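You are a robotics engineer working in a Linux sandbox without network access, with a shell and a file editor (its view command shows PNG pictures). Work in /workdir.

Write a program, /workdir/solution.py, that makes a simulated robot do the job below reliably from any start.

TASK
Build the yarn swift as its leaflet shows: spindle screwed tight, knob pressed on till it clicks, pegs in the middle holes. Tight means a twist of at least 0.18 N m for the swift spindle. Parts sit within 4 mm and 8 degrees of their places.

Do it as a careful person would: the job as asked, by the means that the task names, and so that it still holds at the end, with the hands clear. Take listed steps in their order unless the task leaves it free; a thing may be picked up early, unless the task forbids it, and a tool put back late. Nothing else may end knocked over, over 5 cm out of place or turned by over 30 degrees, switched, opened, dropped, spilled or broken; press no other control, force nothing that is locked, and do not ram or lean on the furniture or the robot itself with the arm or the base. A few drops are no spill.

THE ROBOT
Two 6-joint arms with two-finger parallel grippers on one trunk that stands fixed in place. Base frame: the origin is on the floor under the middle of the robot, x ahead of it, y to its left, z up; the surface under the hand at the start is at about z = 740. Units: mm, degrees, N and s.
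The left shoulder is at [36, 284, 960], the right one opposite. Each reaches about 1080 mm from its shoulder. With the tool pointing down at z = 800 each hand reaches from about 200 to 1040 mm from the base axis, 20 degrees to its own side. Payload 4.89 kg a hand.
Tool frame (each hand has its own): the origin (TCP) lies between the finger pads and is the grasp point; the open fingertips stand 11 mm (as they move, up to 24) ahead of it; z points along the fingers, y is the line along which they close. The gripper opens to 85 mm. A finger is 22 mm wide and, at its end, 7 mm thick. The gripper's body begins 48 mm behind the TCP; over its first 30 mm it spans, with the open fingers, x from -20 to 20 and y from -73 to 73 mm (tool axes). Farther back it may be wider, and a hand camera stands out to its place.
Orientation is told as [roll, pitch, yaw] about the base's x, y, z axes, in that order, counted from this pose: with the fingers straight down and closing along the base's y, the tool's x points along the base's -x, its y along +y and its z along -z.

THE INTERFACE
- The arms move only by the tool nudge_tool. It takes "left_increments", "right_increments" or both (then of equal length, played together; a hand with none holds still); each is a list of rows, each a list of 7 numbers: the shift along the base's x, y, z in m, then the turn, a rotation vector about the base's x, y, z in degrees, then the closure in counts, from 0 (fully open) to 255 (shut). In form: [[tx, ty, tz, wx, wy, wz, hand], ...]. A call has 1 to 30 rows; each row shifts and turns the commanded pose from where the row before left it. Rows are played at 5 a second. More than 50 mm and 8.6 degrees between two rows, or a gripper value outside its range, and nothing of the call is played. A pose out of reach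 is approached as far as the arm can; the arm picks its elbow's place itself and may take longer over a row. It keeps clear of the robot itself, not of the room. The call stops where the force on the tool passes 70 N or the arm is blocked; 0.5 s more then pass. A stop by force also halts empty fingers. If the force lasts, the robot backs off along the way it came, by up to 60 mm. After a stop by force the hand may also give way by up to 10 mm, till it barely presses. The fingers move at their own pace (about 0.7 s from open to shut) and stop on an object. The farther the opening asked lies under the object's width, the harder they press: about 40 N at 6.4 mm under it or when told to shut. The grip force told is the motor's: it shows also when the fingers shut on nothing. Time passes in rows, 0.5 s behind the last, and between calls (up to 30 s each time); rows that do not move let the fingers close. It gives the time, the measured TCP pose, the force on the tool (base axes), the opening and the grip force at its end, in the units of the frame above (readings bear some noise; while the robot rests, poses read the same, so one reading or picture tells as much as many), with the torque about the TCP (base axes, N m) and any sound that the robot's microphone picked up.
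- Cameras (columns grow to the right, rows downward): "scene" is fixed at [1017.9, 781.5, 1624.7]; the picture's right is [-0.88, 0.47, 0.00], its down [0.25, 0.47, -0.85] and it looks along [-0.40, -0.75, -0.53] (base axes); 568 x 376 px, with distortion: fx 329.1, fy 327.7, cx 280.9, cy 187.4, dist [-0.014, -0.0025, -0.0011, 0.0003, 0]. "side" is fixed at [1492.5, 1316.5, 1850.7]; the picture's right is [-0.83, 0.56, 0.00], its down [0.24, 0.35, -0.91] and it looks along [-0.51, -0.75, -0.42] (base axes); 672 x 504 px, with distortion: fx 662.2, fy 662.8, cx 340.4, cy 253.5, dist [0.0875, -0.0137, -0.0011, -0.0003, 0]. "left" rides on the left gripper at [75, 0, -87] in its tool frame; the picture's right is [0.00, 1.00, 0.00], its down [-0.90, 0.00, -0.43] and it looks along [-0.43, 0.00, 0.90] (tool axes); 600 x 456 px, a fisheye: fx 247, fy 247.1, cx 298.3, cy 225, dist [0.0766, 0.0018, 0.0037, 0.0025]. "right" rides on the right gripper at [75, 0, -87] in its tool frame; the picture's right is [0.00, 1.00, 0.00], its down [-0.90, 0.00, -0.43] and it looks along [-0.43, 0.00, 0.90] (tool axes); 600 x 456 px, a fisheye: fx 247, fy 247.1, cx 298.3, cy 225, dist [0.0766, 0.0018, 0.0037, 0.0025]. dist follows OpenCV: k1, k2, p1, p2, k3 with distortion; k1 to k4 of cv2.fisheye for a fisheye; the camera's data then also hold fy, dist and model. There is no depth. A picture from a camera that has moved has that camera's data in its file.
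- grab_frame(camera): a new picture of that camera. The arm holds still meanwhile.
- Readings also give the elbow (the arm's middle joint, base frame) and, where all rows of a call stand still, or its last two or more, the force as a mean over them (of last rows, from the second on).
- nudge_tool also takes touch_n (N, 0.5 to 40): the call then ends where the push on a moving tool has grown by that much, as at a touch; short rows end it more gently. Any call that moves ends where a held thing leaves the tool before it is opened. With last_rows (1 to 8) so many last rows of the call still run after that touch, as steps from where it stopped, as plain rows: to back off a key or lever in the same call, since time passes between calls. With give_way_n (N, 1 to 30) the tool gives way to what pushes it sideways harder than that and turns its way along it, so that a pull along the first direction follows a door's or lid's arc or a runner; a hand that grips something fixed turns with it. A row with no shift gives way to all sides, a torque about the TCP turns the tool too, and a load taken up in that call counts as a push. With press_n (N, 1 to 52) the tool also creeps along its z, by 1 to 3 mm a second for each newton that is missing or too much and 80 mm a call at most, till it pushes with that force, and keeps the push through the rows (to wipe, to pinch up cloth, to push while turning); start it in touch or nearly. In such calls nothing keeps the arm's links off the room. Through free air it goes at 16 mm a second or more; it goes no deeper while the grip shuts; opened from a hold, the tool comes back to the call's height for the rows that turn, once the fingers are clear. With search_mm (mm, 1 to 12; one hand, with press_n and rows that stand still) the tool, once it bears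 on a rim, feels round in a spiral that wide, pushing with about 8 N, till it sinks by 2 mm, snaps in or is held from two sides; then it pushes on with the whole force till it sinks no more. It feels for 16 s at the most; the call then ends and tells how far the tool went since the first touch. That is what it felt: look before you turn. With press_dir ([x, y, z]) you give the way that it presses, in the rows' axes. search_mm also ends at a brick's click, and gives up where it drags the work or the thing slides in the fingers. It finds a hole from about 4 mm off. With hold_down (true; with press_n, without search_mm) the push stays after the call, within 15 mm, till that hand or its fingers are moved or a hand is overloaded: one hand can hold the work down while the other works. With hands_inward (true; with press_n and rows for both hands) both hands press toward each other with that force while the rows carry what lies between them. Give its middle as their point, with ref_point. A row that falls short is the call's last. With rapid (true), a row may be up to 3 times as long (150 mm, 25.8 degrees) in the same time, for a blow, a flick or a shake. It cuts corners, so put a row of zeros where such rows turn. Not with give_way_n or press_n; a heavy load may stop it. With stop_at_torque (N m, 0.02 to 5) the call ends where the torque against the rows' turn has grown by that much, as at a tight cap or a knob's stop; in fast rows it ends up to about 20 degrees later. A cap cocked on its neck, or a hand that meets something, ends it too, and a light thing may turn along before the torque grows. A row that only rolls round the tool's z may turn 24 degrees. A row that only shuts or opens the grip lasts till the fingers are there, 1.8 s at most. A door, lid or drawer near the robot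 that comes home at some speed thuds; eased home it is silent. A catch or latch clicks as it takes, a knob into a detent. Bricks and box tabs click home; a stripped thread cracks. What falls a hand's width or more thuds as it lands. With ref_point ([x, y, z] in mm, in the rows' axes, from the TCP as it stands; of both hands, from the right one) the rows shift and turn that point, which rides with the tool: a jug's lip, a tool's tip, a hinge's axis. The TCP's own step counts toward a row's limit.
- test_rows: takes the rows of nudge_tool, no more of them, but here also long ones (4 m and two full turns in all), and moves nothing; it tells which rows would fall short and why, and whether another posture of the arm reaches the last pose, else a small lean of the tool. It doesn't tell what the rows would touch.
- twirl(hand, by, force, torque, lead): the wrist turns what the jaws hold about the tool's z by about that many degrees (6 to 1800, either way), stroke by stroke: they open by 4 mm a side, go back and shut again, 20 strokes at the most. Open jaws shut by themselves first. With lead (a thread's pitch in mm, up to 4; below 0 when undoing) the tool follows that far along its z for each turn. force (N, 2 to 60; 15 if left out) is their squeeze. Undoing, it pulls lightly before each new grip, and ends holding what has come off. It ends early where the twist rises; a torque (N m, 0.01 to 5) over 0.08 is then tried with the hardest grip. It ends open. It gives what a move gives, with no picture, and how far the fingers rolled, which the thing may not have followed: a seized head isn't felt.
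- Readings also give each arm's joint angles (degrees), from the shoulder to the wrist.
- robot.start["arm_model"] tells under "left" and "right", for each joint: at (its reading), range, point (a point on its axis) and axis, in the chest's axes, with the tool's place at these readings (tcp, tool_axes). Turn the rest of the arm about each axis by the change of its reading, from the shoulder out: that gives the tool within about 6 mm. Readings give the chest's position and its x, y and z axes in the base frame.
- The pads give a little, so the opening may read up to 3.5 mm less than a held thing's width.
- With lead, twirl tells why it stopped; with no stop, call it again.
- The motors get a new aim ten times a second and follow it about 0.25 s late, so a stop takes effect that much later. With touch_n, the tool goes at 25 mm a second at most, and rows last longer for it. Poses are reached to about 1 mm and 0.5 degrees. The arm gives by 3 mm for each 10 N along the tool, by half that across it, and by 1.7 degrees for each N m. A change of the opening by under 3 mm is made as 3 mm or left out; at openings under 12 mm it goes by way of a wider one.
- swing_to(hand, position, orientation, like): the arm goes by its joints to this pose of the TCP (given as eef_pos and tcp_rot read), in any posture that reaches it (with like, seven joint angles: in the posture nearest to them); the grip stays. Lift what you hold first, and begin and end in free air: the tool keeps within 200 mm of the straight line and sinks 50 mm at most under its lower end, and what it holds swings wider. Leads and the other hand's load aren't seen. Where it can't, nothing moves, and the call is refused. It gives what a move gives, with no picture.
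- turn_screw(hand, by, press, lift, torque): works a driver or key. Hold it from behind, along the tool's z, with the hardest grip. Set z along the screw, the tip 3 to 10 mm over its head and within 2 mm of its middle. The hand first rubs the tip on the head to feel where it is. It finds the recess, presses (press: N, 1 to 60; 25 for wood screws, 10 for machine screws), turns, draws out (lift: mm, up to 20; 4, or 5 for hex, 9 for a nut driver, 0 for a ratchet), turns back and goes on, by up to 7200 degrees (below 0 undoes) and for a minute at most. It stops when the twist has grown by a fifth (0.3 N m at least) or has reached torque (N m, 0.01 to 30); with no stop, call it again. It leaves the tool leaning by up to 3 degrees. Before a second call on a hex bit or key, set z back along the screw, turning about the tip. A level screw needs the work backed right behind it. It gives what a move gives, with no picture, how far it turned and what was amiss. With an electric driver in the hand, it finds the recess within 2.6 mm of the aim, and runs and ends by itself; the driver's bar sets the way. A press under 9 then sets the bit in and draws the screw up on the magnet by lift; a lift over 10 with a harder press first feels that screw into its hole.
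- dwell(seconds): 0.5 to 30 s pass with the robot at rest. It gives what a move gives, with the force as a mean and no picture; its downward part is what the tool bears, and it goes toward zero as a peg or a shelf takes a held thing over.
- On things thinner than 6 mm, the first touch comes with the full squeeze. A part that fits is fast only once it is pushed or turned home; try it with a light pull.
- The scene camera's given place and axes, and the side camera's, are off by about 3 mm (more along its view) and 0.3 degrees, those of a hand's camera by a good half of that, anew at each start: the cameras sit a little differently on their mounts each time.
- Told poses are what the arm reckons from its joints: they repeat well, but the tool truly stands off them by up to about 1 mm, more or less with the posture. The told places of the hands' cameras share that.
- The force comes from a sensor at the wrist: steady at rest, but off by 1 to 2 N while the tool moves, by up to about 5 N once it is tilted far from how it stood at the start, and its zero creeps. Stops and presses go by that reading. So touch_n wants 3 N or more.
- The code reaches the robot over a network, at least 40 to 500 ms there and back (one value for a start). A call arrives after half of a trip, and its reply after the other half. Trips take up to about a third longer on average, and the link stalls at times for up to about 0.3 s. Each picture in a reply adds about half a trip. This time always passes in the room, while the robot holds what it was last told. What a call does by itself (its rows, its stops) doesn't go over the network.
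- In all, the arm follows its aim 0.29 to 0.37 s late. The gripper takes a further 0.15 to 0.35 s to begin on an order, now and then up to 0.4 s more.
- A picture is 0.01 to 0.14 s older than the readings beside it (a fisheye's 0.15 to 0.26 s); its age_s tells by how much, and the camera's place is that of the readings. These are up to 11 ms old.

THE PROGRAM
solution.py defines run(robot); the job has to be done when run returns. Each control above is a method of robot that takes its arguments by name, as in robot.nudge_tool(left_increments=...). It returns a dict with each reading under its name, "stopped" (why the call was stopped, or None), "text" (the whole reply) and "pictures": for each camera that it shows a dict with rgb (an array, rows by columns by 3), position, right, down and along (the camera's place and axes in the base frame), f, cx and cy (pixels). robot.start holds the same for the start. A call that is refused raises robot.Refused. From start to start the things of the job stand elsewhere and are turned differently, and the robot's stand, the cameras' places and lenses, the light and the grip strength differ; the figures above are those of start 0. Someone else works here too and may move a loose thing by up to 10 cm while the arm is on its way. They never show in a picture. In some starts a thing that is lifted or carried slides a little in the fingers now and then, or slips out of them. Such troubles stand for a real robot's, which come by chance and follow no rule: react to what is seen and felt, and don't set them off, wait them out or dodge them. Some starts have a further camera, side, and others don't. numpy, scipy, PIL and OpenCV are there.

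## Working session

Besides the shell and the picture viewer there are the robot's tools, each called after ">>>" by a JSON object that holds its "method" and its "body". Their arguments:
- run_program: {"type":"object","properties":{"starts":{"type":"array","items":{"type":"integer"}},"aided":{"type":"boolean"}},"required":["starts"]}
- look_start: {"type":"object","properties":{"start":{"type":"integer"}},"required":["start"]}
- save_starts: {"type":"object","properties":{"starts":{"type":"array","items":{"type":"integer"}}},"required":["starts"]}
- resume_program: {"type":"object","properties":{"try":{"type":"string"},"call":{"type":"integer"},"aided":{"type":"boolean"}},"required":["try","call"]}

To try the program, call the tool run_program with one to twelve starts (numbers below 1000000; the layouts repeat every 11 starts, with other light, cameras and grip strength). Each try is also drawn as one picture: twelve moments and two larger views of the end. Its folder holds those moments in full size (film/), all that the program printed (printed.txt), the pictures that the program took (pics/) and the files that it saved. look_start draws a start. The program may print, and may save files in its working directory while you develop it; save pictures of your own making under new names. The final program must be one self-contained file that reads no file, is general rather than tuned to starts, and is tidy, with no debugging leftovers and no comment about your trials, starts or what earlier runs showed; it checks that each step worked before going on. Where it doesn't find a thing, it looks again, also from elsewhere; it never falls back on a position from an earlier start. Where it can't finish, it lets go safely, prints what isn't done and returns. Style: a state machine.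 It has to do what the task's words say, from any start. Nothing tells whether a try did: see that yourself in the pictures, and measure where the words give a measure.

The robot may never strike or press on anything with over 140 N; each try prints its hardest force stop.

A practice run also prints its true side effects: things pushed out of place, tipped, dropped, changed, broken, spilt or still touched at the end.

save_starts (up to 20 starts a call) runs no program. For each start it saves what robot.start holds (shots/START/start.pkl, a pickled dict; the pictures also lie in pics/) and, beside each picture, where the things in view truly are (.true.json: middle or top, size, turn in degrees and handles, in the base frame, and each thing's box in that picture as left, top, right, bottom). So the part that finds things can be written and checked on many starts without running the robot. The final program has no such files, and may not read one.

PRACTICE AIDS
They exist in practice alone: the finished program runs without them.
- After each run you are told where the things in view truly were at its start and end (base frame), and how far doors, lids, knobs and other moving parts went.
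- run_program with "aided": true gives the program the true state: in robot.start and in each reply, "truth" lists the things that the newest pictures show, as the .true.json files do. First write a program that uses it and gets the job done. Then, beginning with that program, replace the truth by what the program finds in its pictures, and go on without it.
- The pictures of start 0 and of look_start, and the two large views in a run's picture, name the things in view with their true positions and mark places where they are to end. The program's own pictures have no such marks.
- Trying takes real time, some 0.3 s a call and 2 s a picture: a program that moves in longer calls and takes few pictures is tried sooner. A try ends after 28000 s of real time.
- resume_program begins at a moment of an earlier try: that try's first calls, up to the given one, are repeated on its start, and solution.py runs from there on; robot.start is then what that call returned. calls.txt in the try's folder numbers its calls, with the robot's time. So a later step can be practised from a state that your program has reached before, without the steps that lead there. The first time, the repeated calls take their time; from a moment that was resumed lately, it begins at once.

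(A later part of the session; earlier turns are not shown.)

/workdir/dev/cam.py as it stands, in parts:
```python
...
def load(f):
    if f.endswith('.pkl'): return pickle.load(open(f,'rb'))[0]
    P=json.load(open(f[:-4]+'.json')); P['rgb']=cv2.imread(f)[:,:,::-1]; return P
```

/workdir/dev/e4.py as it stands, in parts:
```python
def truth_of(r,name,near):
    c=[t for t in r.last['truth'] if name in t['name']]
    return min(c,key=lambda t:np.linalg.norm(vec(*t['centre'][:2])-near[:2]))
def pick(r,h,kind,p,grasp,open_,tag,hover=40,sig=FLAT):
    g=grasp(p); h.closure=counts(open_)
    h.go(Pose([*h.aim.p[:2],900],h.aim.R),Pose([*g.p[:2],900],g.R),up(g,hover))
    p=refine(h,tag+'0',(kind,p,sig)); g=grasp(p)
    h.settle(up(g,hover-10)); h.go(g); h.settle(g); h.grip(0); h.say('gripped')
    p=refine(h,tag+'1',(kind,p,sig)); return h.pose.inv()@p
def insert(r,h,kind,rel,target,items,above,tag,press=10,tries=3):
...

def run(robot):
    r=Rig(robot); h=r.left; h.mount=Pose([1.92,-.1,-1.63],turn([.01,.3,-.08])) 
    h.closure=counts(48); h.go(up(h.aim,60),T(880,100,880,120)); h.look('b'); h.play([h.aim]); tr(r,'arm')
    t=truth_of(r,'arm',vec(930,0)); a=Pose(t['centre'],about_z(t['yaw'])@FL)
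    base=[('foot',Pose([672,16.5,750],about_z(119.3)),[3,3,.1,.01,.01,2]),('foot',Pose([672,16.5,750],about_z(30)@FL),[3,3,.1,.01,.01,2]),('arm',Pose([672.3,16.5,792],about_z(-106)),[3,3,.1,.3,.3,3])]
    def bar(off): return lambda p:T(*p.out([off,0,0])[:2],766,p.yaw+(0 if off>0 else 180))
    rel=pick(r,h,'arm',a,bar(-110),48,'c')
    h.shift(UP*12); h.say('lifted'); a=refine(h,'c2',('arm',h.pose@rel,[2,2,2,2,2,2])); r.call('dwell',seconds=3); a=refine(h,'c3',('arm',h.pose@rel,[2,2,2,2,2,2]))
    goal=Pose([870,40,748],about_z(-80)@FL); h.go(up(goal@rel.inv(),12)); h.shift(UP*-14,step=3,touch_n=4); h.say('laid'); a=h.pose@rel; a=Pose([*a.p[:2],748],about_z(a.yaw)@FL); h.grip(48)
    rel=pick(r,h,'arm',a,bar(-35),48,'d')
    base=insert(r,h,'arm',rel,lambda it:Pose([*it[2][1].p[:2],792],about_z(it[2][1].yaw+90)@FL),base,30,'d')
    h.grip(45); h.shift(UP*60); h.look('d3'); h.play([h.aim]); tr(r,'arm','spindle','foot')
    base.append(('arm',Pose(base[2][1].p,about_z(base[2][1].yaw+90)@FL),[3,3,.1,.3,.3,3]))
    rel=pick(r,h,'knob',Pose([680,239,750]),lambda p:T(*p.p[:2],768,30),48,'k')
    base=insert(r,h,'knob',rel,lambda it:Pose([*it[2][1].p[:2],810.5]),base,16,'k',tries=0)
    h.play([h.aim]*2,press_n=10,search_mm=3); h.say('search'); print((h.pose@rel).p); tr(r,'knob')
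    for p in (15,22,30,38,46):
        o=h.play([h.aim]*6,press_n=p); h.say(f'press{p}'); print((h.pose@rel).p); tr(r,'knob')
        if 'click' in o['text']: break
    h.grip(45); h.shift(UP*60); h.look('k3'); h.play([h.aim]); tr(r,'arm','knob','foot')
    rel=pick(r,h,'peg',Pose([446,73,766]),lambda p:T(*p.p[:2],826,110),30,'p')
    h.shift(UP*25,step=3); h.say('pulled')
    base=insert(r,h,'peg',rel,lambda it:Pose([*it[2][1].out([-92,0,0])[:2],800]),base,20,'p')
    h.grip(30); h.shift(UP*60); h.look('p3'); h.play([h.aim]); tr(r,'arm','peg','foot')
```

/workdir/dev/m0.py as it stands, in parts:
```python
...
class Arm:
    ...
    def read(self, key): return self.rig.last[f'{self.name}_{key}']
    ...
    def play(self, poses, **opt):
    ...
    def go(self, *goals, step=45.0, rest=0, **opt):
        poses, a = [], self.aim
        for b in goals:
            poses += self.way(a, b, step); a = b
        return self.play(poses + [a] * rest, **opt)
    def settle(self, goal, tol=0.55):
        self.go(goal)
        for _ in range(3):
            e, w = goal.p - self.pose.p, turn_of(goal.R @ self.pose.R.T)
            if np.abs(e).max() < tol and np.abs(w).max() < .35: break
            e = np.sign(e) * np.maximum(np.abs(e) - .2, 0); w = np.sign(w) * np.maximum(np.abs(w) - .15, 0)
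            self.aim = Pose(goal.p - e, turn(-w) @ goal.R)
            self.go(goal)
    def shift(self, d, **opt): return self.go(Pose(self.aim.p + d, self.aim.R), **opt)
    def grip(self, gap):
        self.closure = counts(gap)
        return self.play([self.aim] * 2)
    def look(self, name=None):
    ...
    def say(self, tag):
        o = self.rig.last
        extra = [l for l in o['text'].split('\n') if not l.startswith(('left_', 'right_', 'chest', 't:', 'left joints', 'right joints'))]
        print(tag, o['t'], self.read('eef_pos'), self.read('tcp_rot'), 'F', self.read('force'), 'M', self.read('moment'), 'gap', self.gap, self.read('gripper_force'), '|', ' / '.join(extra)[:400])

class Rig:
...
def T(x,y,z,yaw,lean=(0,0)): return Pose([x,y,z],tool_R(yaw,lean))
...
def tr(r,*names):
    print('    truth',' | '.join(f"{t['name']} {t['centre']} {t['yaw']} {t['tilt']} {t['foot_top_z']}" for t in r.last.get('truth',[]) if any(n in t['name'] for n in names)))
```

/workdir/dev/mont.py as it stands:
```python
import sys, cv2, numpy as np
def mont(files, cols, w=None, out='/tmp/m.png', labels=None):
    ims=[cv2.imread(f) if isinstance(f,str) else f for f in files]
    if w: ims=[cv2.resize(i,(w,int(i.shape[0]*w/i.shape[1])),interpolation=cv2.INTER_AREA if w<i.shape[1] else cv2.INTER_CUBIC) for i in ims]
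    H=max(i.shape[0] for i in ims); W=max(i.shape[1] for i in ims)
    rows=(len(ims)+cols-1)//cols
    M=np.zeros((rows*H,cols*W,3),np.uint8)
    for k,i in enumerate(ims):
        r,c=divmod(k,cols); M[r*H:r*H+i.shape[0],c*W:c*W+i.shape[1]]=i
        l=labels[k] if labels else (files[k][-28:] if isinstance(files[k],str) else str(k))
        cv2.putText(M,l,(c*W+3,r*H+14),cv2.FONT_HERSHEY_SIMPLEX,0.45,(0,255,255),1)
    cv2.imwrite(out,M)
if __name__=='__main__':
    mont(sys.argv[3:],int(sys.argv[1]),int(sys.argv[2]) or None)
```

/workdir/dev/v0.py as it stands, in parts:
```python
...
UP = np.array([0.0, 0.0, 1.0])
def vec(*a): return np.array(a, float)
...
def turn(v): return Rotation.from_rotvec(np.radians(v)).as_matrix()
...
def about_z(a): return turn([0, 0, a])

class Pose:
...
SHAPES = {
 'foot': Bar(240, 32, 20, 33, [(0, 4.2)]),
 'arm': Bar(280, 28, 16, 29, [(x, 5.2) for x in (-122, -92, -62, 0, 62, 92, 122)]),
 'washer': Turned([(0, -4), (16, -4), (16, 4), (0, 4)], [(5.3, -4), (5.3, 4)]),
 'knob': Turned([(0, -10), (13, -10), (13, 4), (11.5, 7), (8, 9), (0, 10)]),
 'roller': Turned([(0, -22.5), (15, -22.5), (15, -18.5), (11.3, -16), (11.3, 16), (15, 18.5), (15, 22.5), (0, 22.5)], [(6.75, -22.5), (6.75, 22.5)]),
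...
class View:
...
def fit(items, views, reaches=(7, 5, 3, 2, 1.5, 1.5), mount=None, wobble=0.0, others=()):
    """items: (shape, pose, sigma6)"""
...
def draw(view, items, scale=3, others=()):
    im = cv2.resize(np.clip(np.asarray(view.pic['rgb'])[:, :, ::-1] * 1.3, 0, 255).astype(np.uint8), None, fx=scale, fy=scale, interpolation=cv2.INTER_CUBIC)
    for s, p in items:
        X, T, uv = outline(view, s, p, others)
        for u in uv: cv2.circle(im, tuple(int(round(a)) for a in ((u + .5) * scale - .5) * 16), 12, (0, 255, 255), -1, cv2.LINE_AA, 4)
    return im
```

```bash
cd /workdir; d=$(ls -d runs/* | tail -1); echo $d; cut -c1-420 $d/printed.txt;  python3 dev/mont.py 3 640 $d/c3.jpg $d/d2.jpg $d/k0.jpg $d/k1.jpg $d/k2.jpg $d/p0.jpg $d/p1.jpg $d/p2.jpg $(ls $d/pics/*.png | tail -1); tail -2 $d/calls.txt
```

```text
runs/014_start4
    truth 
Traceback (most recent call last):
  File "solution.py", line 353, in run
    t=truth_of(r,'arm',vec(930,0)); a=Pose(t['centre'],about_z(t['yaw'])@FL)
  File "solution.py", line 332, in truth_of
    return min(c,key=lambda t:np.linalg.norm(vec(*t['centre'][:2])-near[:2]))
ValueError: min() iterable argument is empty
175 532.0 s grab_frame
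176 533.6 s nudge_tool[ WARN:0@0.020] global loadsave.cpp:275 findDecoder imread_('runs/014_start4/c3.jpg'): can't open/read file: check file path/integrity
[ WARN:0@0.020] global loadsave.cpp:275 findDecoder imread_('runs/014_start4/d2.jpg'): can't open/read file: check file path/integrity
[ WARN:0@0.020] global loadsave.cpp:275 findDecoder imread_('runs/014_start4/k0.jpg'): can't open/read file: check file path/integrity
[ WARN:0@0.020] global loadsave.cpp:275 findDecoder imread_('runs/014_start4/k1.jpg'): can't open/read file: check file path/integrity
[ WARN:0@0.020] global loadsave.cpp:275 findDecoder imread_('runs/014_start4/k2.jpg'): can't open/read file: check file path/integrity
[ WARN:0@0.020] global loadsave.cpp:275 findDecoder imread_('runs/014_start4/p0.jpg'): can't open/read file: check file path/integrity
[ WARN:0@0.020] global loadsave.cpp:275 findDecoder imread_('runs/014_start4/p1.jpg'): can't open/read file: check file path/integrity
[ WARN:0@0.020] global loadsave.cpp:275 findDecoder imread_('runs/014_start4/p2.jpg'): can't open/read file: check file path/integrity
Traceback (most recent call last):
  File "/workdir/dev/mont.py", line 14, in <module>
    mont(sys.argv[3:],int(sys.argv[1]),int(sys.argv[2]) or None)
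    ~~~~^^^^^^^^^^^^^^^^^^^^^^^^^^^^^^^^^^^^^^^^^^^^^^^^^^^^^^^^
  File "/workdir/dev/mont.py", line 4, in mont
    if w: ims=[cv2.resize(i,(w,int(i.shape[0]*w/i.shape[1])),interpolation=cv2.INTER_AREA if w<i.shape[1] else cv2.INTER_CUBIC) for i in ims]
                                   ^^^^^^^
AttributeError: 'NoneType' object has no attribute 'shape'
```

View /tmp/m.png

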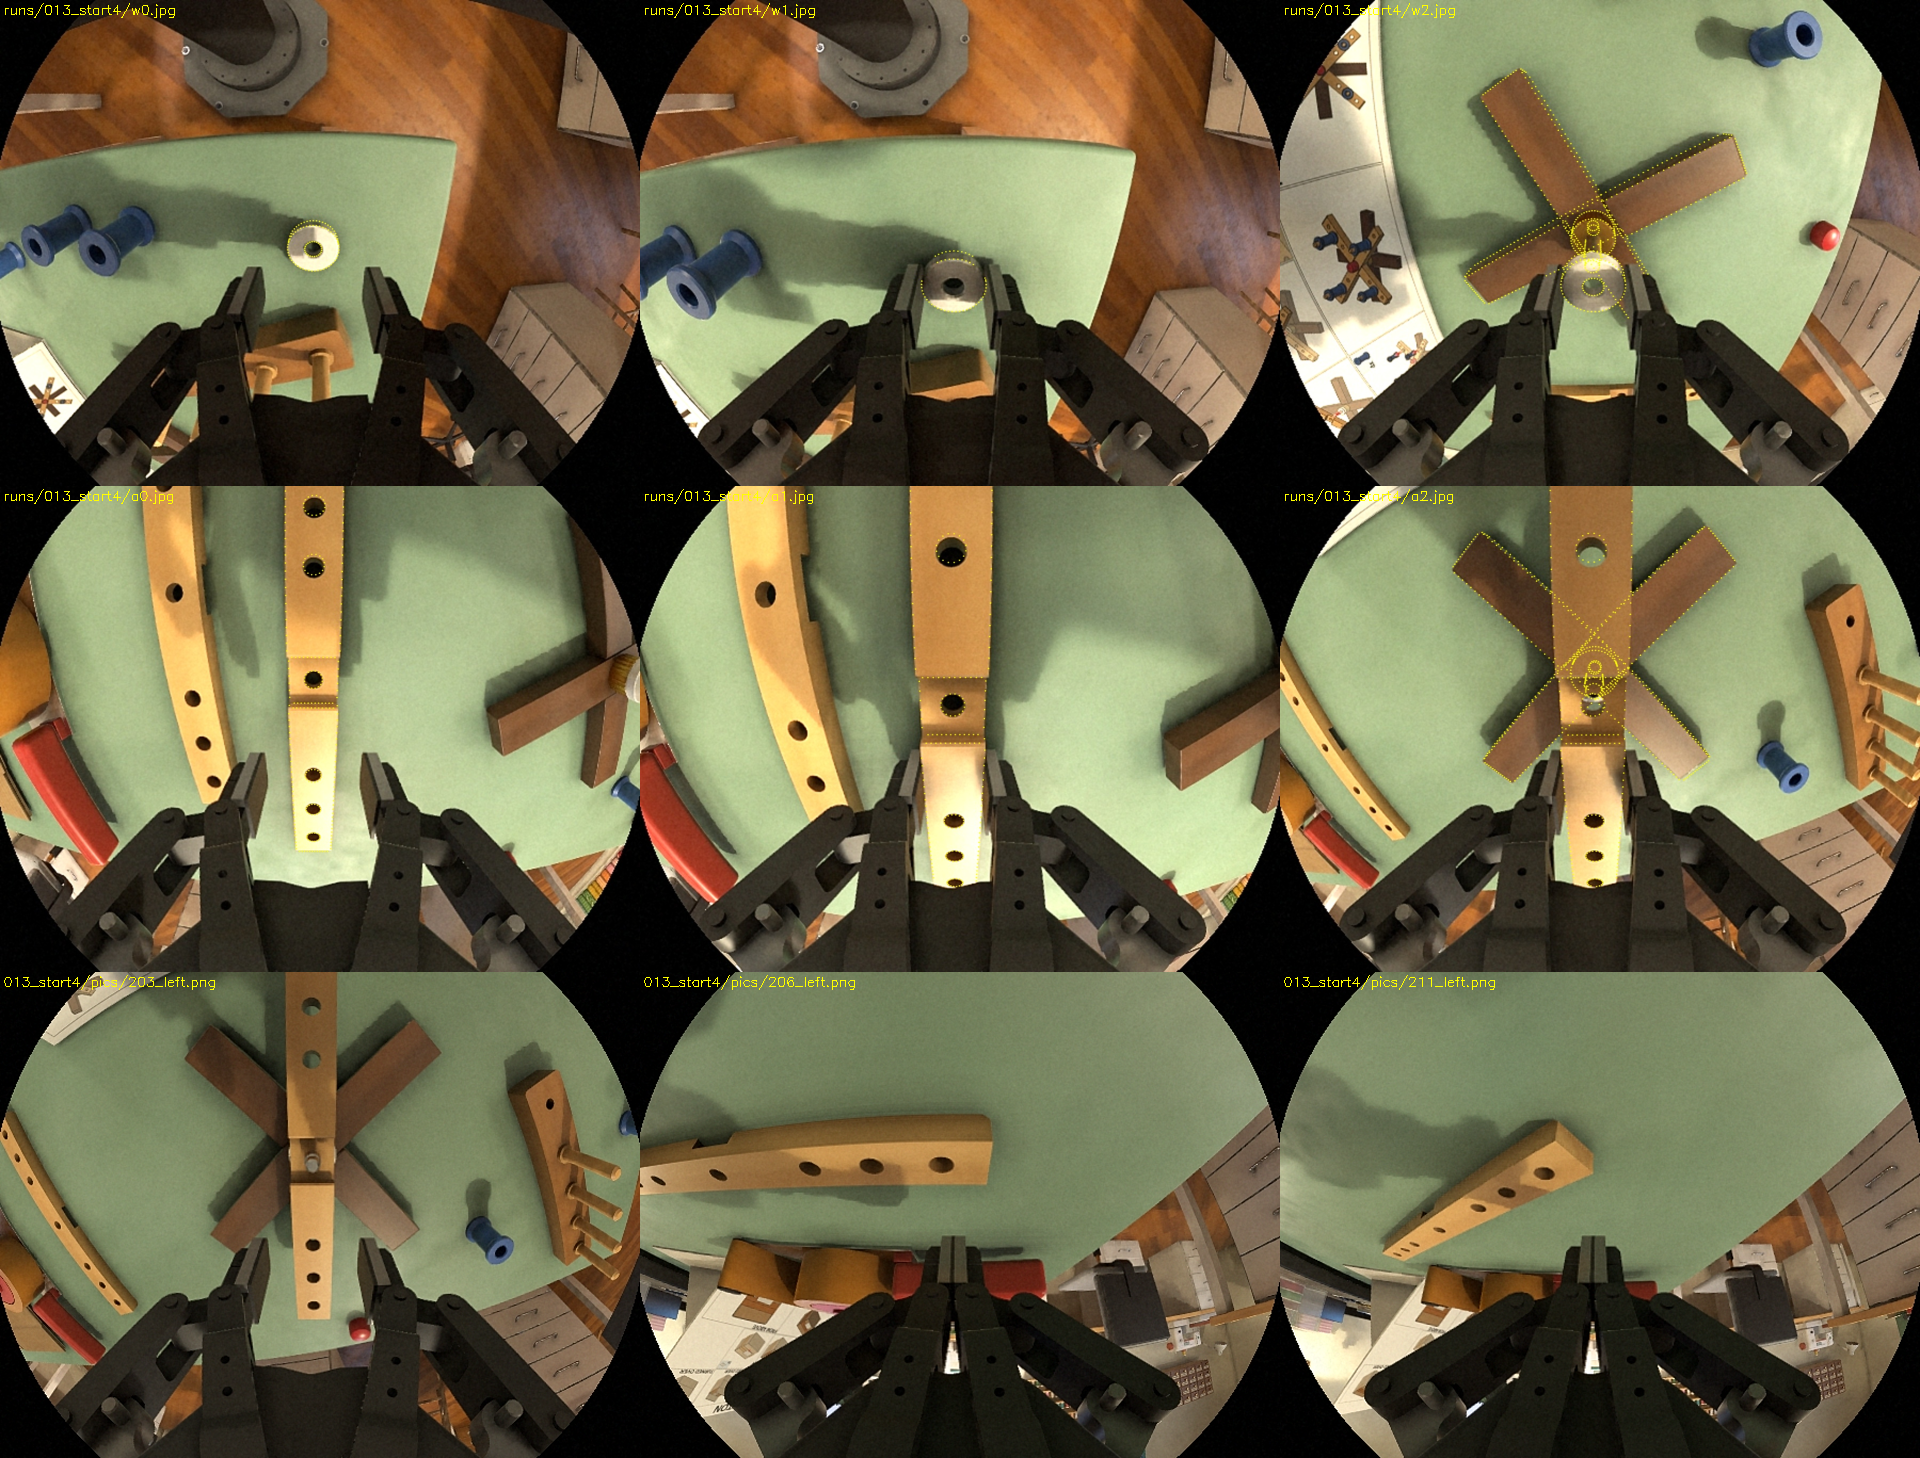

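```bash
cd /workdir && python3 - <<'EOF'
exec(open('dev/v0.py').read()); exec(open('dev/m0.py').read())
pic,o=pickle.load(open('runs/014_start4/b.pkl','rb'))
v=View(pic); v.cam=v.told@Pose([1.92,-.1,-1.63],turn([.01,.3,-.08]))
best=[]
for yaw in range(-75,-50,4):
  for x in range(915,960,8):
    for y in range(-10,30,10):
        p,q,*_=fit([(SHAPES['arm'],Pose([x,y,748],about_z(yaw)@FL),[9,9,.3,.01,.01,5])],[v],(9,6,3,1.5))
        best.append((q[0],p[0]))
q,p=max(best,key=lambda b:b[0]); print(q,p.p,p.yaw); cv2.imwrite('/tmp/m.png',draw(v,[(SHAPES['arm'],p)],2))
EOF
```

```text
0.8579881656804734 [955.04  -0.64 748.04] -50.067584698941594
```

View /tmp/m.png

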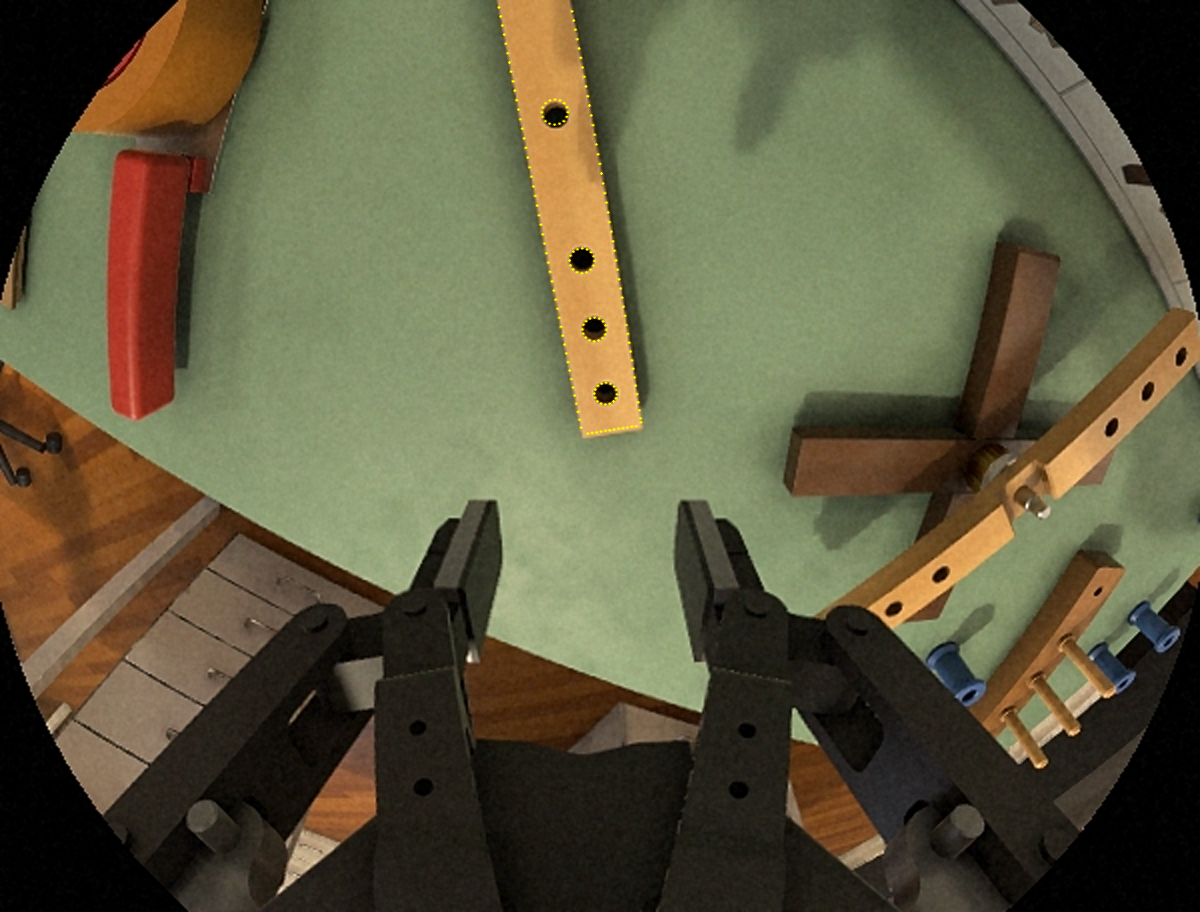

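```bash
cd /workdir && python3 - <<'EOF'
s=open('dev/e4.py').read()
s=s.replace("t=truth_of(r,'arm',vec(930,0)); a=Pose(t['centre'],about_z(t['yaw'])@FL)","a=Pose([955,-.6,748],about_z(-50)@FL)")
open('dev/e4.py','w').write(s)
EOF
cat dev/v0.py dev/m0.py dev/e4.py > solution.py; rm /tmp/m.png
```

```text
(no output)
```

>>> {"method": "resume_program", "body": {"try": "013_start4", "call": 172, "aided": true}}

```text
start 4: the program ran to its end; ended at 715 s after 101 calls; force stops 0; side effects: none; picture: runs/015_start4/film.png
truly, at the start (base frame, mm): lower swift foot middle [671.0, 17.0, 750.0], turned 113.0 degrees; upper swift foot middle [819.0, 139.0, 750.0], turned -78.0 degrees; bearing washer middle [319.0, 193.0, 744.0], turned -125.0 degrees; swift arm middle [902.0, 51.0, 748.0], turned -87.0 degrees; swift arm middle [978.0, 2.0, 748.0], turned -85.0 degrees; swift peg middle [397.0, 199.0, 788.0], turned -159.0 degrees; yarn roller middle [531.0, 144.0, 762.0], turned -158.0 degrees; swift peg middle [413.0, 157.0, 788.0], turned -159.0 degrees; yarn roller middle [333.0, -107.0, 762.0], turned -53.0 degrees; swift peg middle [430.0, 115.0, 788.0], turned -159.0 degrees; yarn roller middle [301.0, 9.0, 762.0], turned -86.0 degrees; swift peg middle [446.0, 73.0, 788.0], turned -159.0 degrees; yarn roller middle [305.0, 68.0, 762.0], turned -178.0 degrees; swift spindle middle [409.0, -97.0, 755.0], turned -8.0 degrees; swift knob middle [680.0, 239.0, 750.0], turned -30.0 degrees; yarn swift leaflet middle [662.0, -250.0, 873.0], turned 178.0 degrees
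truly, at the end (base frame, mm): lower swift foot middle [672.0, 19.0, 750.0], turned 120.0 degrees; upper swift foot middle [672.0, 19.0, 750.0], turned 31.0 degrees; swift arm middle [673.0, 19.0, 792.0], turned -106.0 degrees; swift arm middle [673.0, 19.0, 792.0], turned -16.0 degrees; swift peg middle [397.0, 199.0, 788.0], turned -159.0 degrees; yarn roller middle [531.0, 144.0, 762.0], turned -158.0 degrees; swift peg middle [413.0, 157.0, 788.0], turned -159.0 degrees; yarn roller middle [333.0, -107.0, 762.0], turned -53.0 degrees; swift peg middle [430.0, 115.0, 788.0], turned -159.0 degrees; yarn roller middle [301.0, 9.0, 762.0], turned -86.0 degrees; swift peg middle [697.0, 105.0, 822.0], turned -157.0 degrees; yarn roller middle [305.0, 68.0, 762.0], turned -178.0 degrees; swift knob middle [673.0, 19.0, 814.0], turned -38.0 degrees; peg block middle [431.0, 110.0, 753.0], turned -159.0 degrees; yarn swift leaflet middle [662.0, -250.0, 873.0], turned 178.0 degrees
 -30.0 0 [803.0, 824.0]
press30 666.5 [674.4, 19.8, 827.2] [0.1, -0.2, 30.2] F [-10.7, 2.0, 26.5] M [0.05, 0.12, 0.0] gap 25.5 44.0 | 
[674.51  19.73 809.3 ]
    truth swift knob [673.0, 19.0, 813.0] -34.0 0 [803.0, 824.0]
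press38 668.7 [675.2, 20.0, 824.5] [0.0, -0.2, 30.2] F [-13.2, 4.7, 38.9] M [0.03, 0.15, -0.04] gap 25.5 43.6 | 
[675.33  19.9  806.6 ]
    truth swift knob [673.0, 19.0, 813.0] -37.0 0 [803.0, 824.0]
press46 671.0 [675.3, 20.0, 824.5] [-0.1, -0.2, 30.2] F [-14.6, 5.4, 45.1] M [0.07, 0.21, -0.04] gap 25.5 43.8 | 
[675.44  19.88 806.6 ]
    truth swift knob [673.0, 19.0, 813.0] -38.0 0 [803.0, 824.0]
    truth lower swift foot [672.0, 19.0, 750.0] 120.0 0 [740.0, 760.0] | upper swift foot [672.0, 19.0, 750.0] 31.0 0 [740.0, 760.0] | swift arm [673.0, 19.0, 792.0] -106.0 0 [784.0, 800.0] | swift arm [673.0, 19.0, 792.0] -16.0 180 [784.0, 800.0] | swift knob [673.0, 19.0, 814.0] -38.0 0 [803.0, 824.0]
   p0 peg [445.59  72.78 766.02] -0.0 moved [-0.41 -0.22  0.02] [ 0. -0. -0.] q 0.81
gripped 692.9 [445.7, 72.6, 825.7] [-0.1, 0.0, 109.9] F [-1.2, -0.5, -0.4] M [0.03, -0.19, -0.01] gap 12.0 43.9 | 
   p1 peg [445.34  72.61 765.94] 0.0 moved [-0.24 -0.17 -0.09] [0. 0. 0.] q 0.71
pulled 698.0 [445.3, 72.5, 850.8] [-0.1, 0.0, 109.9] F [-0.9, 0.0, -1.4] M [-0.02, -0.16, -0.04] gap 12.0 43.8 | 
   p2 peg [697.8  106.31 827.84] 0.0 moved [0.06 0.4  0.  ] [-0.05  0.11  0.  ] q 0.86
   p2 foot [673.15  16.78 749.92] 119.44 moved [ 1.82 -0.94 -0.01] [-0.    0.    0.39] q 0.95
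   p2 foot [672.54  18.17 750.09] 30.5 moved [0.91 2.01 0.04] [-0.    0.    0.39] q 1.0
   p2 arm [672.44  17.86 791.93] -106.16 moved [ 0.19 -0.28 -0.03] [ 0.02 -0.08  0.12] q 0.76
   p2 arm [674.    17.74 791.96] -15.77 moved [ 0.64  1.74 -0.02] [-0.03  0.02  0.06] q 0.61
err [ 0.17  0.15 19.54] [-0.05  0.11  0.  ]
down 707.5 [697.6, 105.9, 857.4] [0.0, 0.1, 109.9] F [-1.0, -0.4, 0.7] M [-0.07, -0.11, -0.01] gap 12.0 43.6 | 
err [-0.43 -0.35 -2.36]
    truth lower swift foot [672.0, 19.0, 750.0] 120.0 0 [740.0, 760.0] | upper swift foot [672.0, 19.0, 750.0] 31.0 0 [740.0, 760.0] | swift arm [673.0, 19.0, 792.0] -106.0 0 [784.0, 800.0] | swift arm [673.0, 19.0, 792.0] -16.0 180 [784.0, 800.0] | swift peg [397.0, 199.0, 788.0] -159.0 0 [751.0, 826.0] | swift peg [413.0, 157.0, 788.0] -159.0 0 [751.0, 826.0] | swift peg [430.0, 115.0, 788.0] -159.0 0 [751.0, 826.0] | swift peg [697.0, 105.0, 822.0] -157.0 0 [785.0, 860.0] | peg block [431.0, 110.0, 753.0] -159.0 0 [740.0, 766.0]
```

```bash
cd /workdir; d=$(ls -d runs/* | tail -1); echo $d; cut -c1-420 $d/printed.txt;  python3 dev/mont.py 3 640 $d/c3.jpg $d/d2.jpg $d/k0.jpg $d/k1.jpg $d/k2.jpg $d/p0.jpg $d/p1.jpg $d/p2.jpg $(ls $d/pics/*.png | tail -1); tail -2 $d/calls.txt
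```

```text
runs/015_start4
    truth 
   c0 arm [954.96  -0.36 748.27] -50.08 moved [-0.04  0.24  0.27] [ 0.    0.   -0.08] q 0.84
gripped 545.1 [884.6, 84.0, 765.6] [-0.2, 0.0, 130.0] F [-1.2, -0.3, -0.7] M [0.09, -0.14, -0.02] gap 28.1 43.4 | 
   c1 arm [954.93  -0.7  748.65] -50.03 moved [-0.04 -0.34  0.37] [0.   0.   0.05] q 0.8
lifted 548.4 [884.2, 84.2, 777.8] [-0.2, -0.2, 130.0] F [-1.4, -0.1, -1.7] M [0.05, -0.15, -0.04] gap 28.1 43.7 | 
   c2 arm [954.78  -0.42 761.06] -50.0 moved [0.27 0.06 0.41] [-0.    0.08  0.03] q 0.78
   c3 arm [954.79  -0.41 760.96] -50.0 moved [0.29 0.07 0.61] [0.09 0.06 0.03] q 0.78
laid 560.7 [852.0, 148.8, 765.5] [-0.2, -0.2, 100.0] F [-1.1, -0.4, 0.0] M [0.06, -0.17, 0.01] gap 28.1 43.9 | stopped in row 5 (left hand): the force on the tool changed by as much as was asked; the commanded pose now lies on the row's line, as far along as the tool got
   d0 arm [870.47  43.12 747.8 ] -79.95 moved [-0.08  2.81 -0.2 ] [-0.   -0.    0.08] q 0.8
gripped 573.4 [863.8, 77.4, 765.7] [-0.2, -0.2, 100.1] F [-1.7, -0.2, 0.0] M [-0.08, -0.24, -0.04] gap 28.1 43.0 | 
   d1 arm [869.75  42.2  747.85] -79.72 moved [-0.71 -0.91  0.05] [-0.   -0.    0.23] q 0.82
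   d2 arm [672.08  16.89 830.37] -15.94 moved [-0.58 -0.09  0.16] [-0.02 -0.21 -0.12] q 0.81
   d2 foot [671.81  17.16 749.98] 119.11 moved [-0.19  0.66 -0.02] [-0.    0.   -0.19] q 0.7
   d2 foot [672.46  16.57 750.03] 30.2 moved [0.46 0.07 0.03] [0.  0.  0.2] q 0.77
   d2 arm [672.76  17.56 791.96] -106.04 moved [ 0.46  1.06 -0.04] [-0.19 -0.   -0.04] q 0.73
err [ 0.41  0.05 29.69] [ 0.05 -0.33  0.09]
down 595.4 [639.5, 27.4, 826.9] [-0.2, 0.0, 163.8] F [-1.5, -0.2, -2.1] M [-0.05, -0.14, -0.04] gap 28.1 43.8 | stopped in row 6 (left hand): the force on the tool changed by as much as was asked; the commanded pose now lies on the row's line, as far along as the tool got
err [ 0.31 -0.45 17.09]
search 601.8 [637.0, 26.6, 809.0] [-0.3, 1.2, 163.9] F [-0.3, 0.3, 1.6] M [-0.07, -0.16, 0.01] gap 28.1 43.6 | the left tool went since the first touch: [-2.6, -0.7, -10.5] / stopped in row 2 (left hand): it sank and bears again, or is held from two sides; the commanded pose is now the measured one
err [-2.19 -1.25 -0.81]
    truth lower swift foot [672.0, 17.0, 750.0] 119.0 0 [740.0, 760.0] | upper swift foot [672.0, 17.0, 750.0] 30.0 0 [740.0, 760.0] | swift arm [672.0, 17.0, 792.0] -106.0 0 [784.0, 800.0] | swift arm [672.0, 17.0, 792.0] -16.0 180 [784.0, 800.0] | swift spindle [672.0, 17.0, 777.0] -2.0 0 [744.0, 811.0]
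   k0 knob [681.19 239.05 749.98] 0.0 moved [ 1.19  0.05 -0.02] [-0. -0.  0.] q 0.94
gripped 630.5 [681.5, 239.0, 768.0] [0.0, -0.2, 30.1] F [-1.1, 0.7, -0.3] M [-0.12, -0.15, -0.02] gap 25.5 43.5 | 
   k1 knob [681.61 238.93 750.1 ] 0.0 moved [ 0.42 -0.12  0.12] [-0.  0.  0.] q 0.85
   k2 knob [672.79  17.09 834.93] 0.0 moved [-0.03 -0.02  0.03] [-0.03 -0.   -0.  ] q 0.92
   k2 foot [671.33  17.72 749.94] 119.05 moved [-0.49  0.56 -0.05] [ 0.    0.   -0.06] q 0.82
   k2 foot [671.63  16.17 750.05] 30.11 moved [-0.83 -0.4   0.03] [ 0.   -0.   -0.09] q 1.0
   k2 arm [672.25  18.15 791.97] -106.28 moved [-0.51  0.58  0.  ] [-0.1   0.   -0.24] q 0.94
   k2 arm [673.36  16.   791.97] -15.83 moved [ 0.6  -1.57  0.01] [0.   0.27 0.21] q 0.89
err [ 0.03  0.08 16.03] [-0.11 -0.05  0.  ]
down 641.9 [672.5, 17.4, 831.2] [0.0, -0.2, 30.1] F [-2.0, -0.2, 0.2] M [-0.07, -0.31, 0.0] gap 25.5 43.7 | stopped in row 5 (left hand): the force on the tool changed by as much as was asked; the commanded pose now lies on the row's line, as far along as the tool got
err [ 0.33 -0.82  2.93]
search 659.6 [672.7, 19.3, 831.2] [0.1, 0.0, 29.4] F [-11.1, -1.0, 8.8] M [0.04, -0.03, -0.03] gap 25.5 44.4 | the left tool went since the first touch: [0.1, 1.8, 0.0]
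[672.75  19.2  813.3 ]
    truth swift knob [672.0, 19.0, 813.0] -31.0 0 [803.0, 824.0]
press15 661.9 [672.9, 19.1, 831.1] [0.2, -0.2, 30.2] F [-11.8, -0.2, 15.3] M [0.05, 0.11, -0.04] gap 25.5 43.7 | 
[672.99  19.06 813.2 ]
    truth swift knob [672.0, 19.0, 813.0] -30.0 0 [803.0, 824.0]
press22 664.2 [673.2, 19.1, 831.1] [0.1, 0.0, 30.1] F [-12.5, -1.1, 23.0] M [0.08, 0.1, -0.04] gap 25.5 44.3 | 
[673.26  19.   813.2 ]
    truth swift knob [672.0, 19.0, 813.0] -30.0 0 [803.0, 824.0]
press30 666.5 [674.4, 19.8, 827.2] [0.1, -0.2, 30.2] F [-10.7, 2.0, 26.5] M [0.05, 0.12, 0.0] gap 25.5 44.0 | 
[674.51  19.73 809.3 ]
    truth swift knob [673.0, 19.0, 813.0] -34.0 0 [803.0, 824.0]
press38 668.7 [675.2, 20.0, 824.5] [0.0, -0.2, 30.2] F [-13.2, 4.7, 38.9] M [0.03, 0.15, -0.04] gap 25.5 43.6 | 
[675.33  19.9  806.6 ]
    truth swift knob [673.0, 19.0, 813.0] -37.0 0 [803.0, 824.0]
press46 671.0 [675.3, 20.0, 824.5] [-0.1, -0.2, 30.2] F [-14.6, 5.4, 45.1] M [0.07, 0.21, -0.04] gap 25.5 43.8 | 
[675.44  19.88 806.6 ]
    truth swift knob [673.0, 19.0, 813.0] -38.0 0 [803.0, 824.0]
    truth lower swift foot [672.0, 19.0, 750.0] 120.0 0 [740.0, 760.0] | upper swift foot [672.0, 19.0, 750.0] 31.0 0 [740.0, 760.0] | swift arm [673.0, 19.0, 792.0] -106.0 0 [784.0, 800.0] | swift arm [673.0, 19.0, 792.0] -16.0 180 [784.0, 800.0] | swift knob [673.0, 19.0, 814.0] -38.0 0 [803.0, 824.0]
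   p0 peg [445.59  72.78 766.02] -0.0 moved [-0.41 -0.22  0.02] [ 0. -0. -0.] q 0.81
gripped 692.9 [445.7, 72.6, 825.7] [-0.1, 0.0, 109.9] F [-1.2, -0.5, -0.4] M [0.03, -0.19, -0.01] gap 12.0 43.9 | 
   p1 peg [445.34  72.61 765.94] 0.0 moved [-0.24 -0.17 -0.09] [0. 0. 0.] q 0.71
pulled 698.0 [445.3, 72.5, 850.8] [-0.1, 0.0, 109.9] F [-0.9, 0.0, -1.4] M [-0.02, -0.16, -0.04] gap 12.0 43.8 | 
   p2 peg [697.8  106.31 827.84] 0.0 moved [0.06 0.4  0.  ] [-0.05  0.11  0.  ] q 0.86
   p2 foot [673.15  16.78 749.92] 119.44 moved [ 1.82 -0.94 -0.01] [-0.    0.    0.39] q 0.95
   p2 foot [672.54  18.17 750.09] 30.5 moved [0.91 2.01 0.04] [-0.    0.    0.39] q 1.0
   p2 arm [672.44  17.86 791.93] -106.16 moved [ 0.19 -0.28 -0.03] [ 0.02 -0.08  0.12] q 0.76
   p2 arm [674.    17.74 791.96] -15.77 moved [ 0.64  1.74 -0.02] [-0.03  0.02  0.06] q 0.61
err [ 0.17  0.15 19.54] [-0.05  0.11  0.  ]
down 707.5 [697.6, 105.9, 857.4] [0.0, 0.1, 109.9] F [-1.0, -0.4, 0.7] M [-0.07, -0.11, -0.01] gap 12.0 43.6 | 
err [-0.43 -0.35 -2.36]
    truth lower swift foot [672.0, 19.0, 750.0] 120.0 0 [740.0, 760.0] | upper swift foot [672.0, 19.0, 750.0] 31.0 0 [740.0, 760.0] | swift arm [673.0, 19.0, 792.0] -106.0 0 [784.0, 800.0] | swift arm [673.0, 19.0, 792.0] -16.0 180 [784.0, 800.0] | swift peg [397.0, 199.0, 788.0] -159.0 0 [751.0, 826.0] | swift peg [413.0, 157.0, 788.0] -159.0 0 [751.0, 826.0] | swift peg [430.0, 115.0, 788.0] -159.0 0 [751.0, 826.0
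272 713.0 s grab_frame
273 714.5 s nudge_tool
```

View /tmp/m.png

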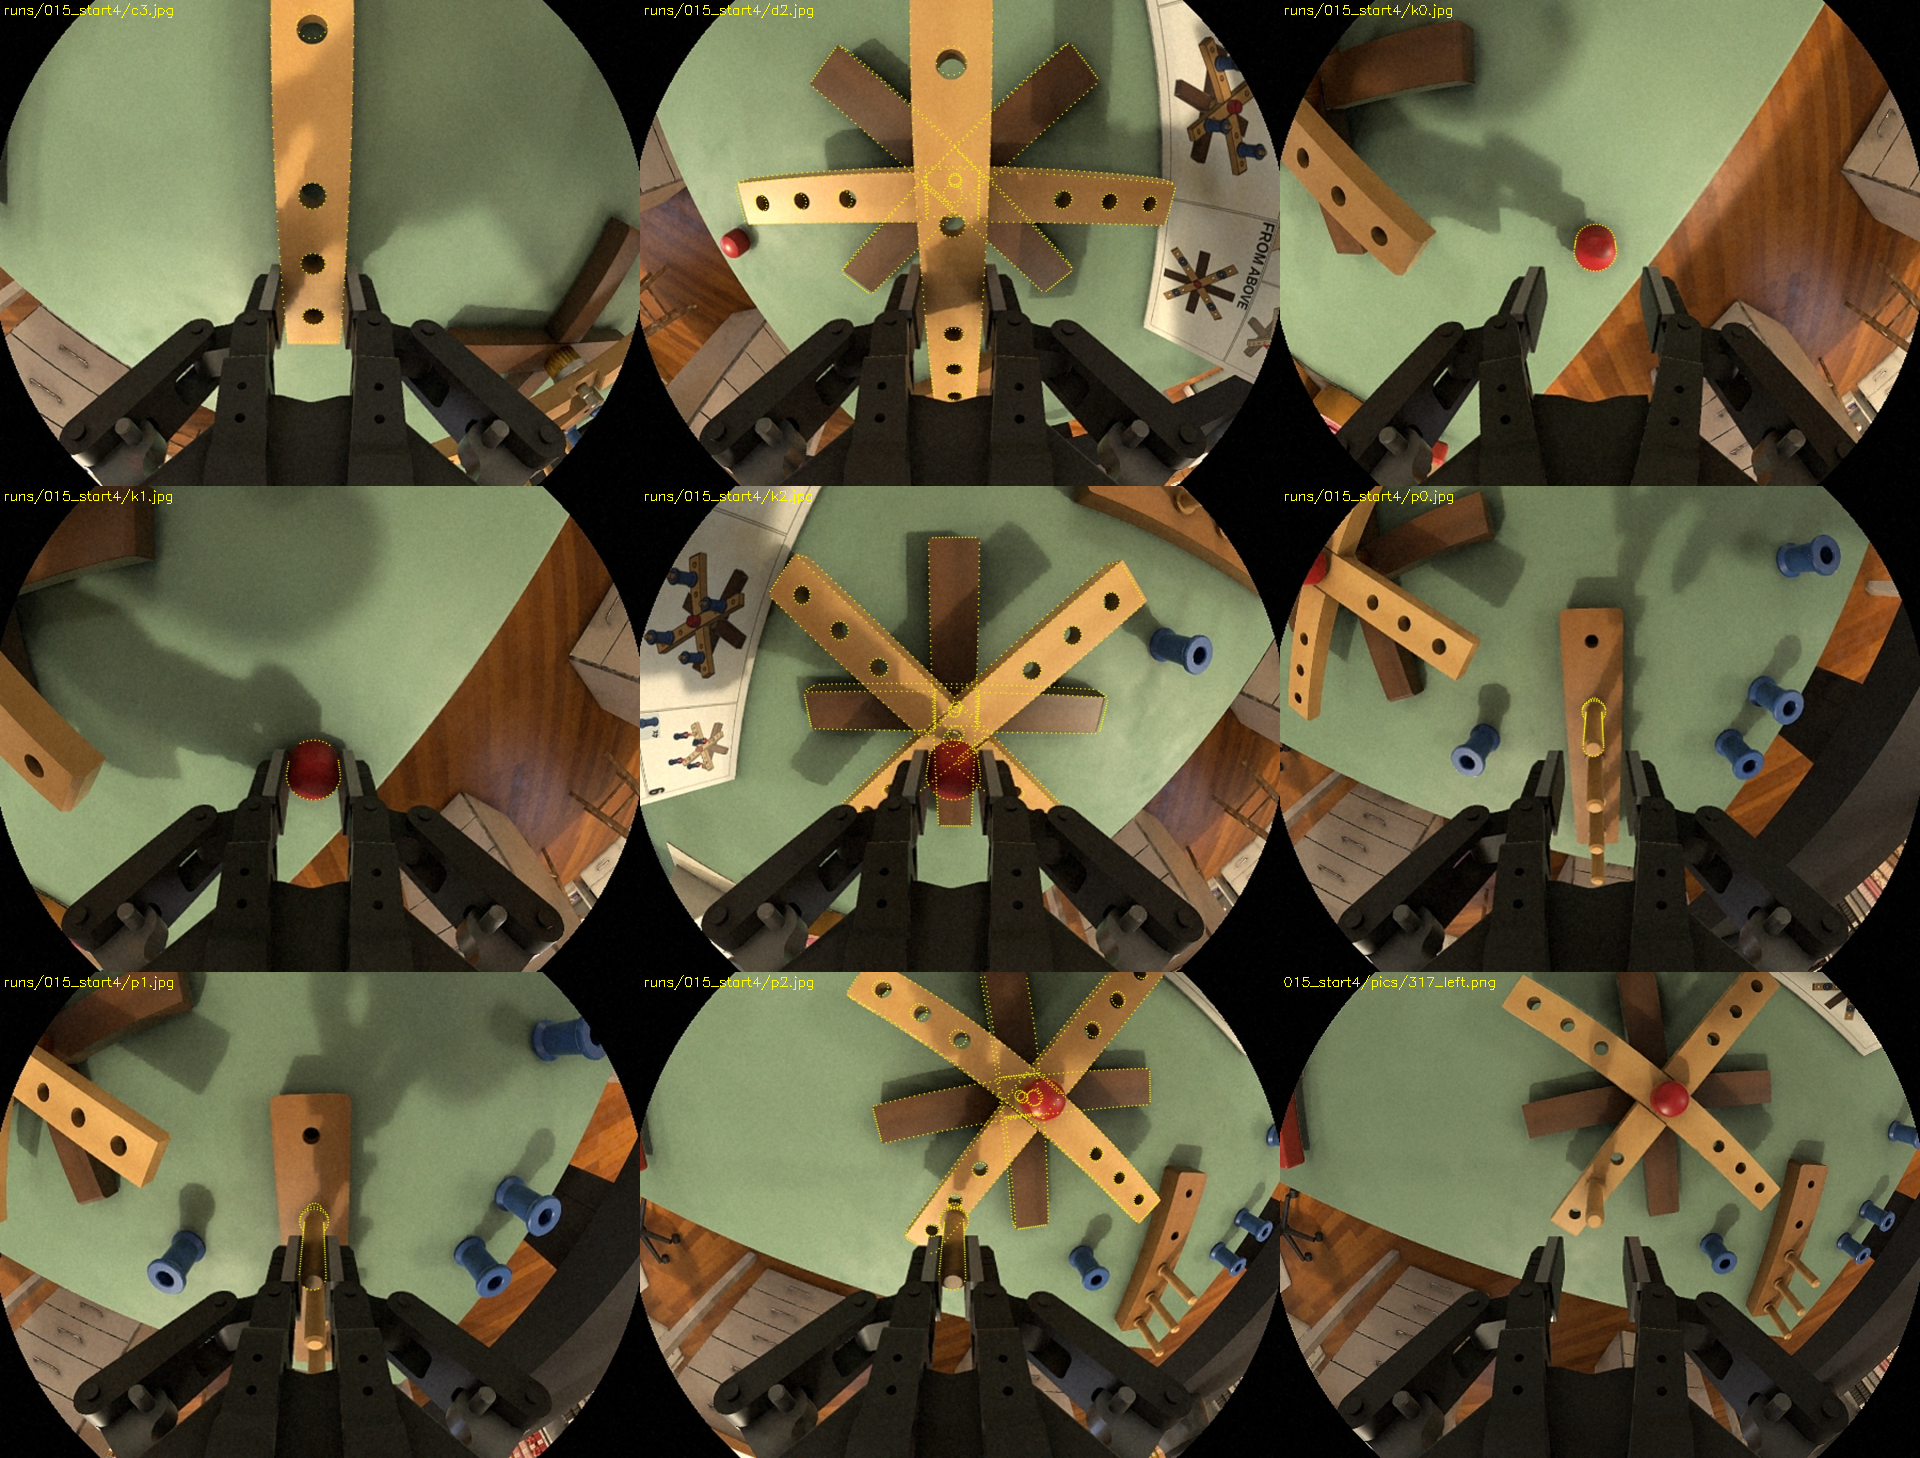

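```bash
cd /workdir && python3 - <<'EOF'
s=open('dev/e4.py').read()
s=s[:s.index('def run(')]+'''
def run(robot):
    r=Rig(robot); h=r.left; h.mount=Pose([1.92,-.1,-1.63],turn([.01,.3,-.08])) 
    h.closure=255; h.go(T(672.8,18.6,900,30)); h.settle(T(672.8,18.6,855,30)); h.look('k4')
    h.shift(UP*-12,step=2,touch_n=5); h.say('touch')
    for p in (20,26,32,38,44,50):
        o=h.play([h.aim]*4,press_n=p); h.say(f'press{p}'); tr(r,'knob')
        if 'click' in o['text']: print(o['text']); break
    h.shift(UP*6); h.shift(UP*-10,step=2,touch_n=5); h.say('touch')
    h.shift(UP*40); h.look('k5'); h.play([h.aim]); tr(r,'knob','arm')
    base=[('arm',Pose([672.8,18.6,792],about_z(-16)@FL),[3,3,.1,.3,.3,3]),('arm',Pose([672.8,18.6,792],about_z(-106)),[3,3,.1,.3,.3,3]),('peg',Pose([697,105,800]),[3,3,.1,.3,.3,.01])]
    rel=pick(r,h,'roller',Pose([531,144,762.5]),lambda p:T(*p.p[:2],790,110),48,'o')
    base=insert(r,h,'roller',rel,lambda it:Pose([*it[2][1].p[:2],825.5]),base,62,'o')
    h.grip(45); h.shift(UP*60); h.look('o3'); h.play([h.aim]); tr(r,'arm','peg','roller')
'''
open('dev/e4.py','w').write(s)
EOF
cat dev/v0.py dev/m0.py dev/e4.py > solution.py; rm /tmp/m.png
```

```text
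(no output)
```

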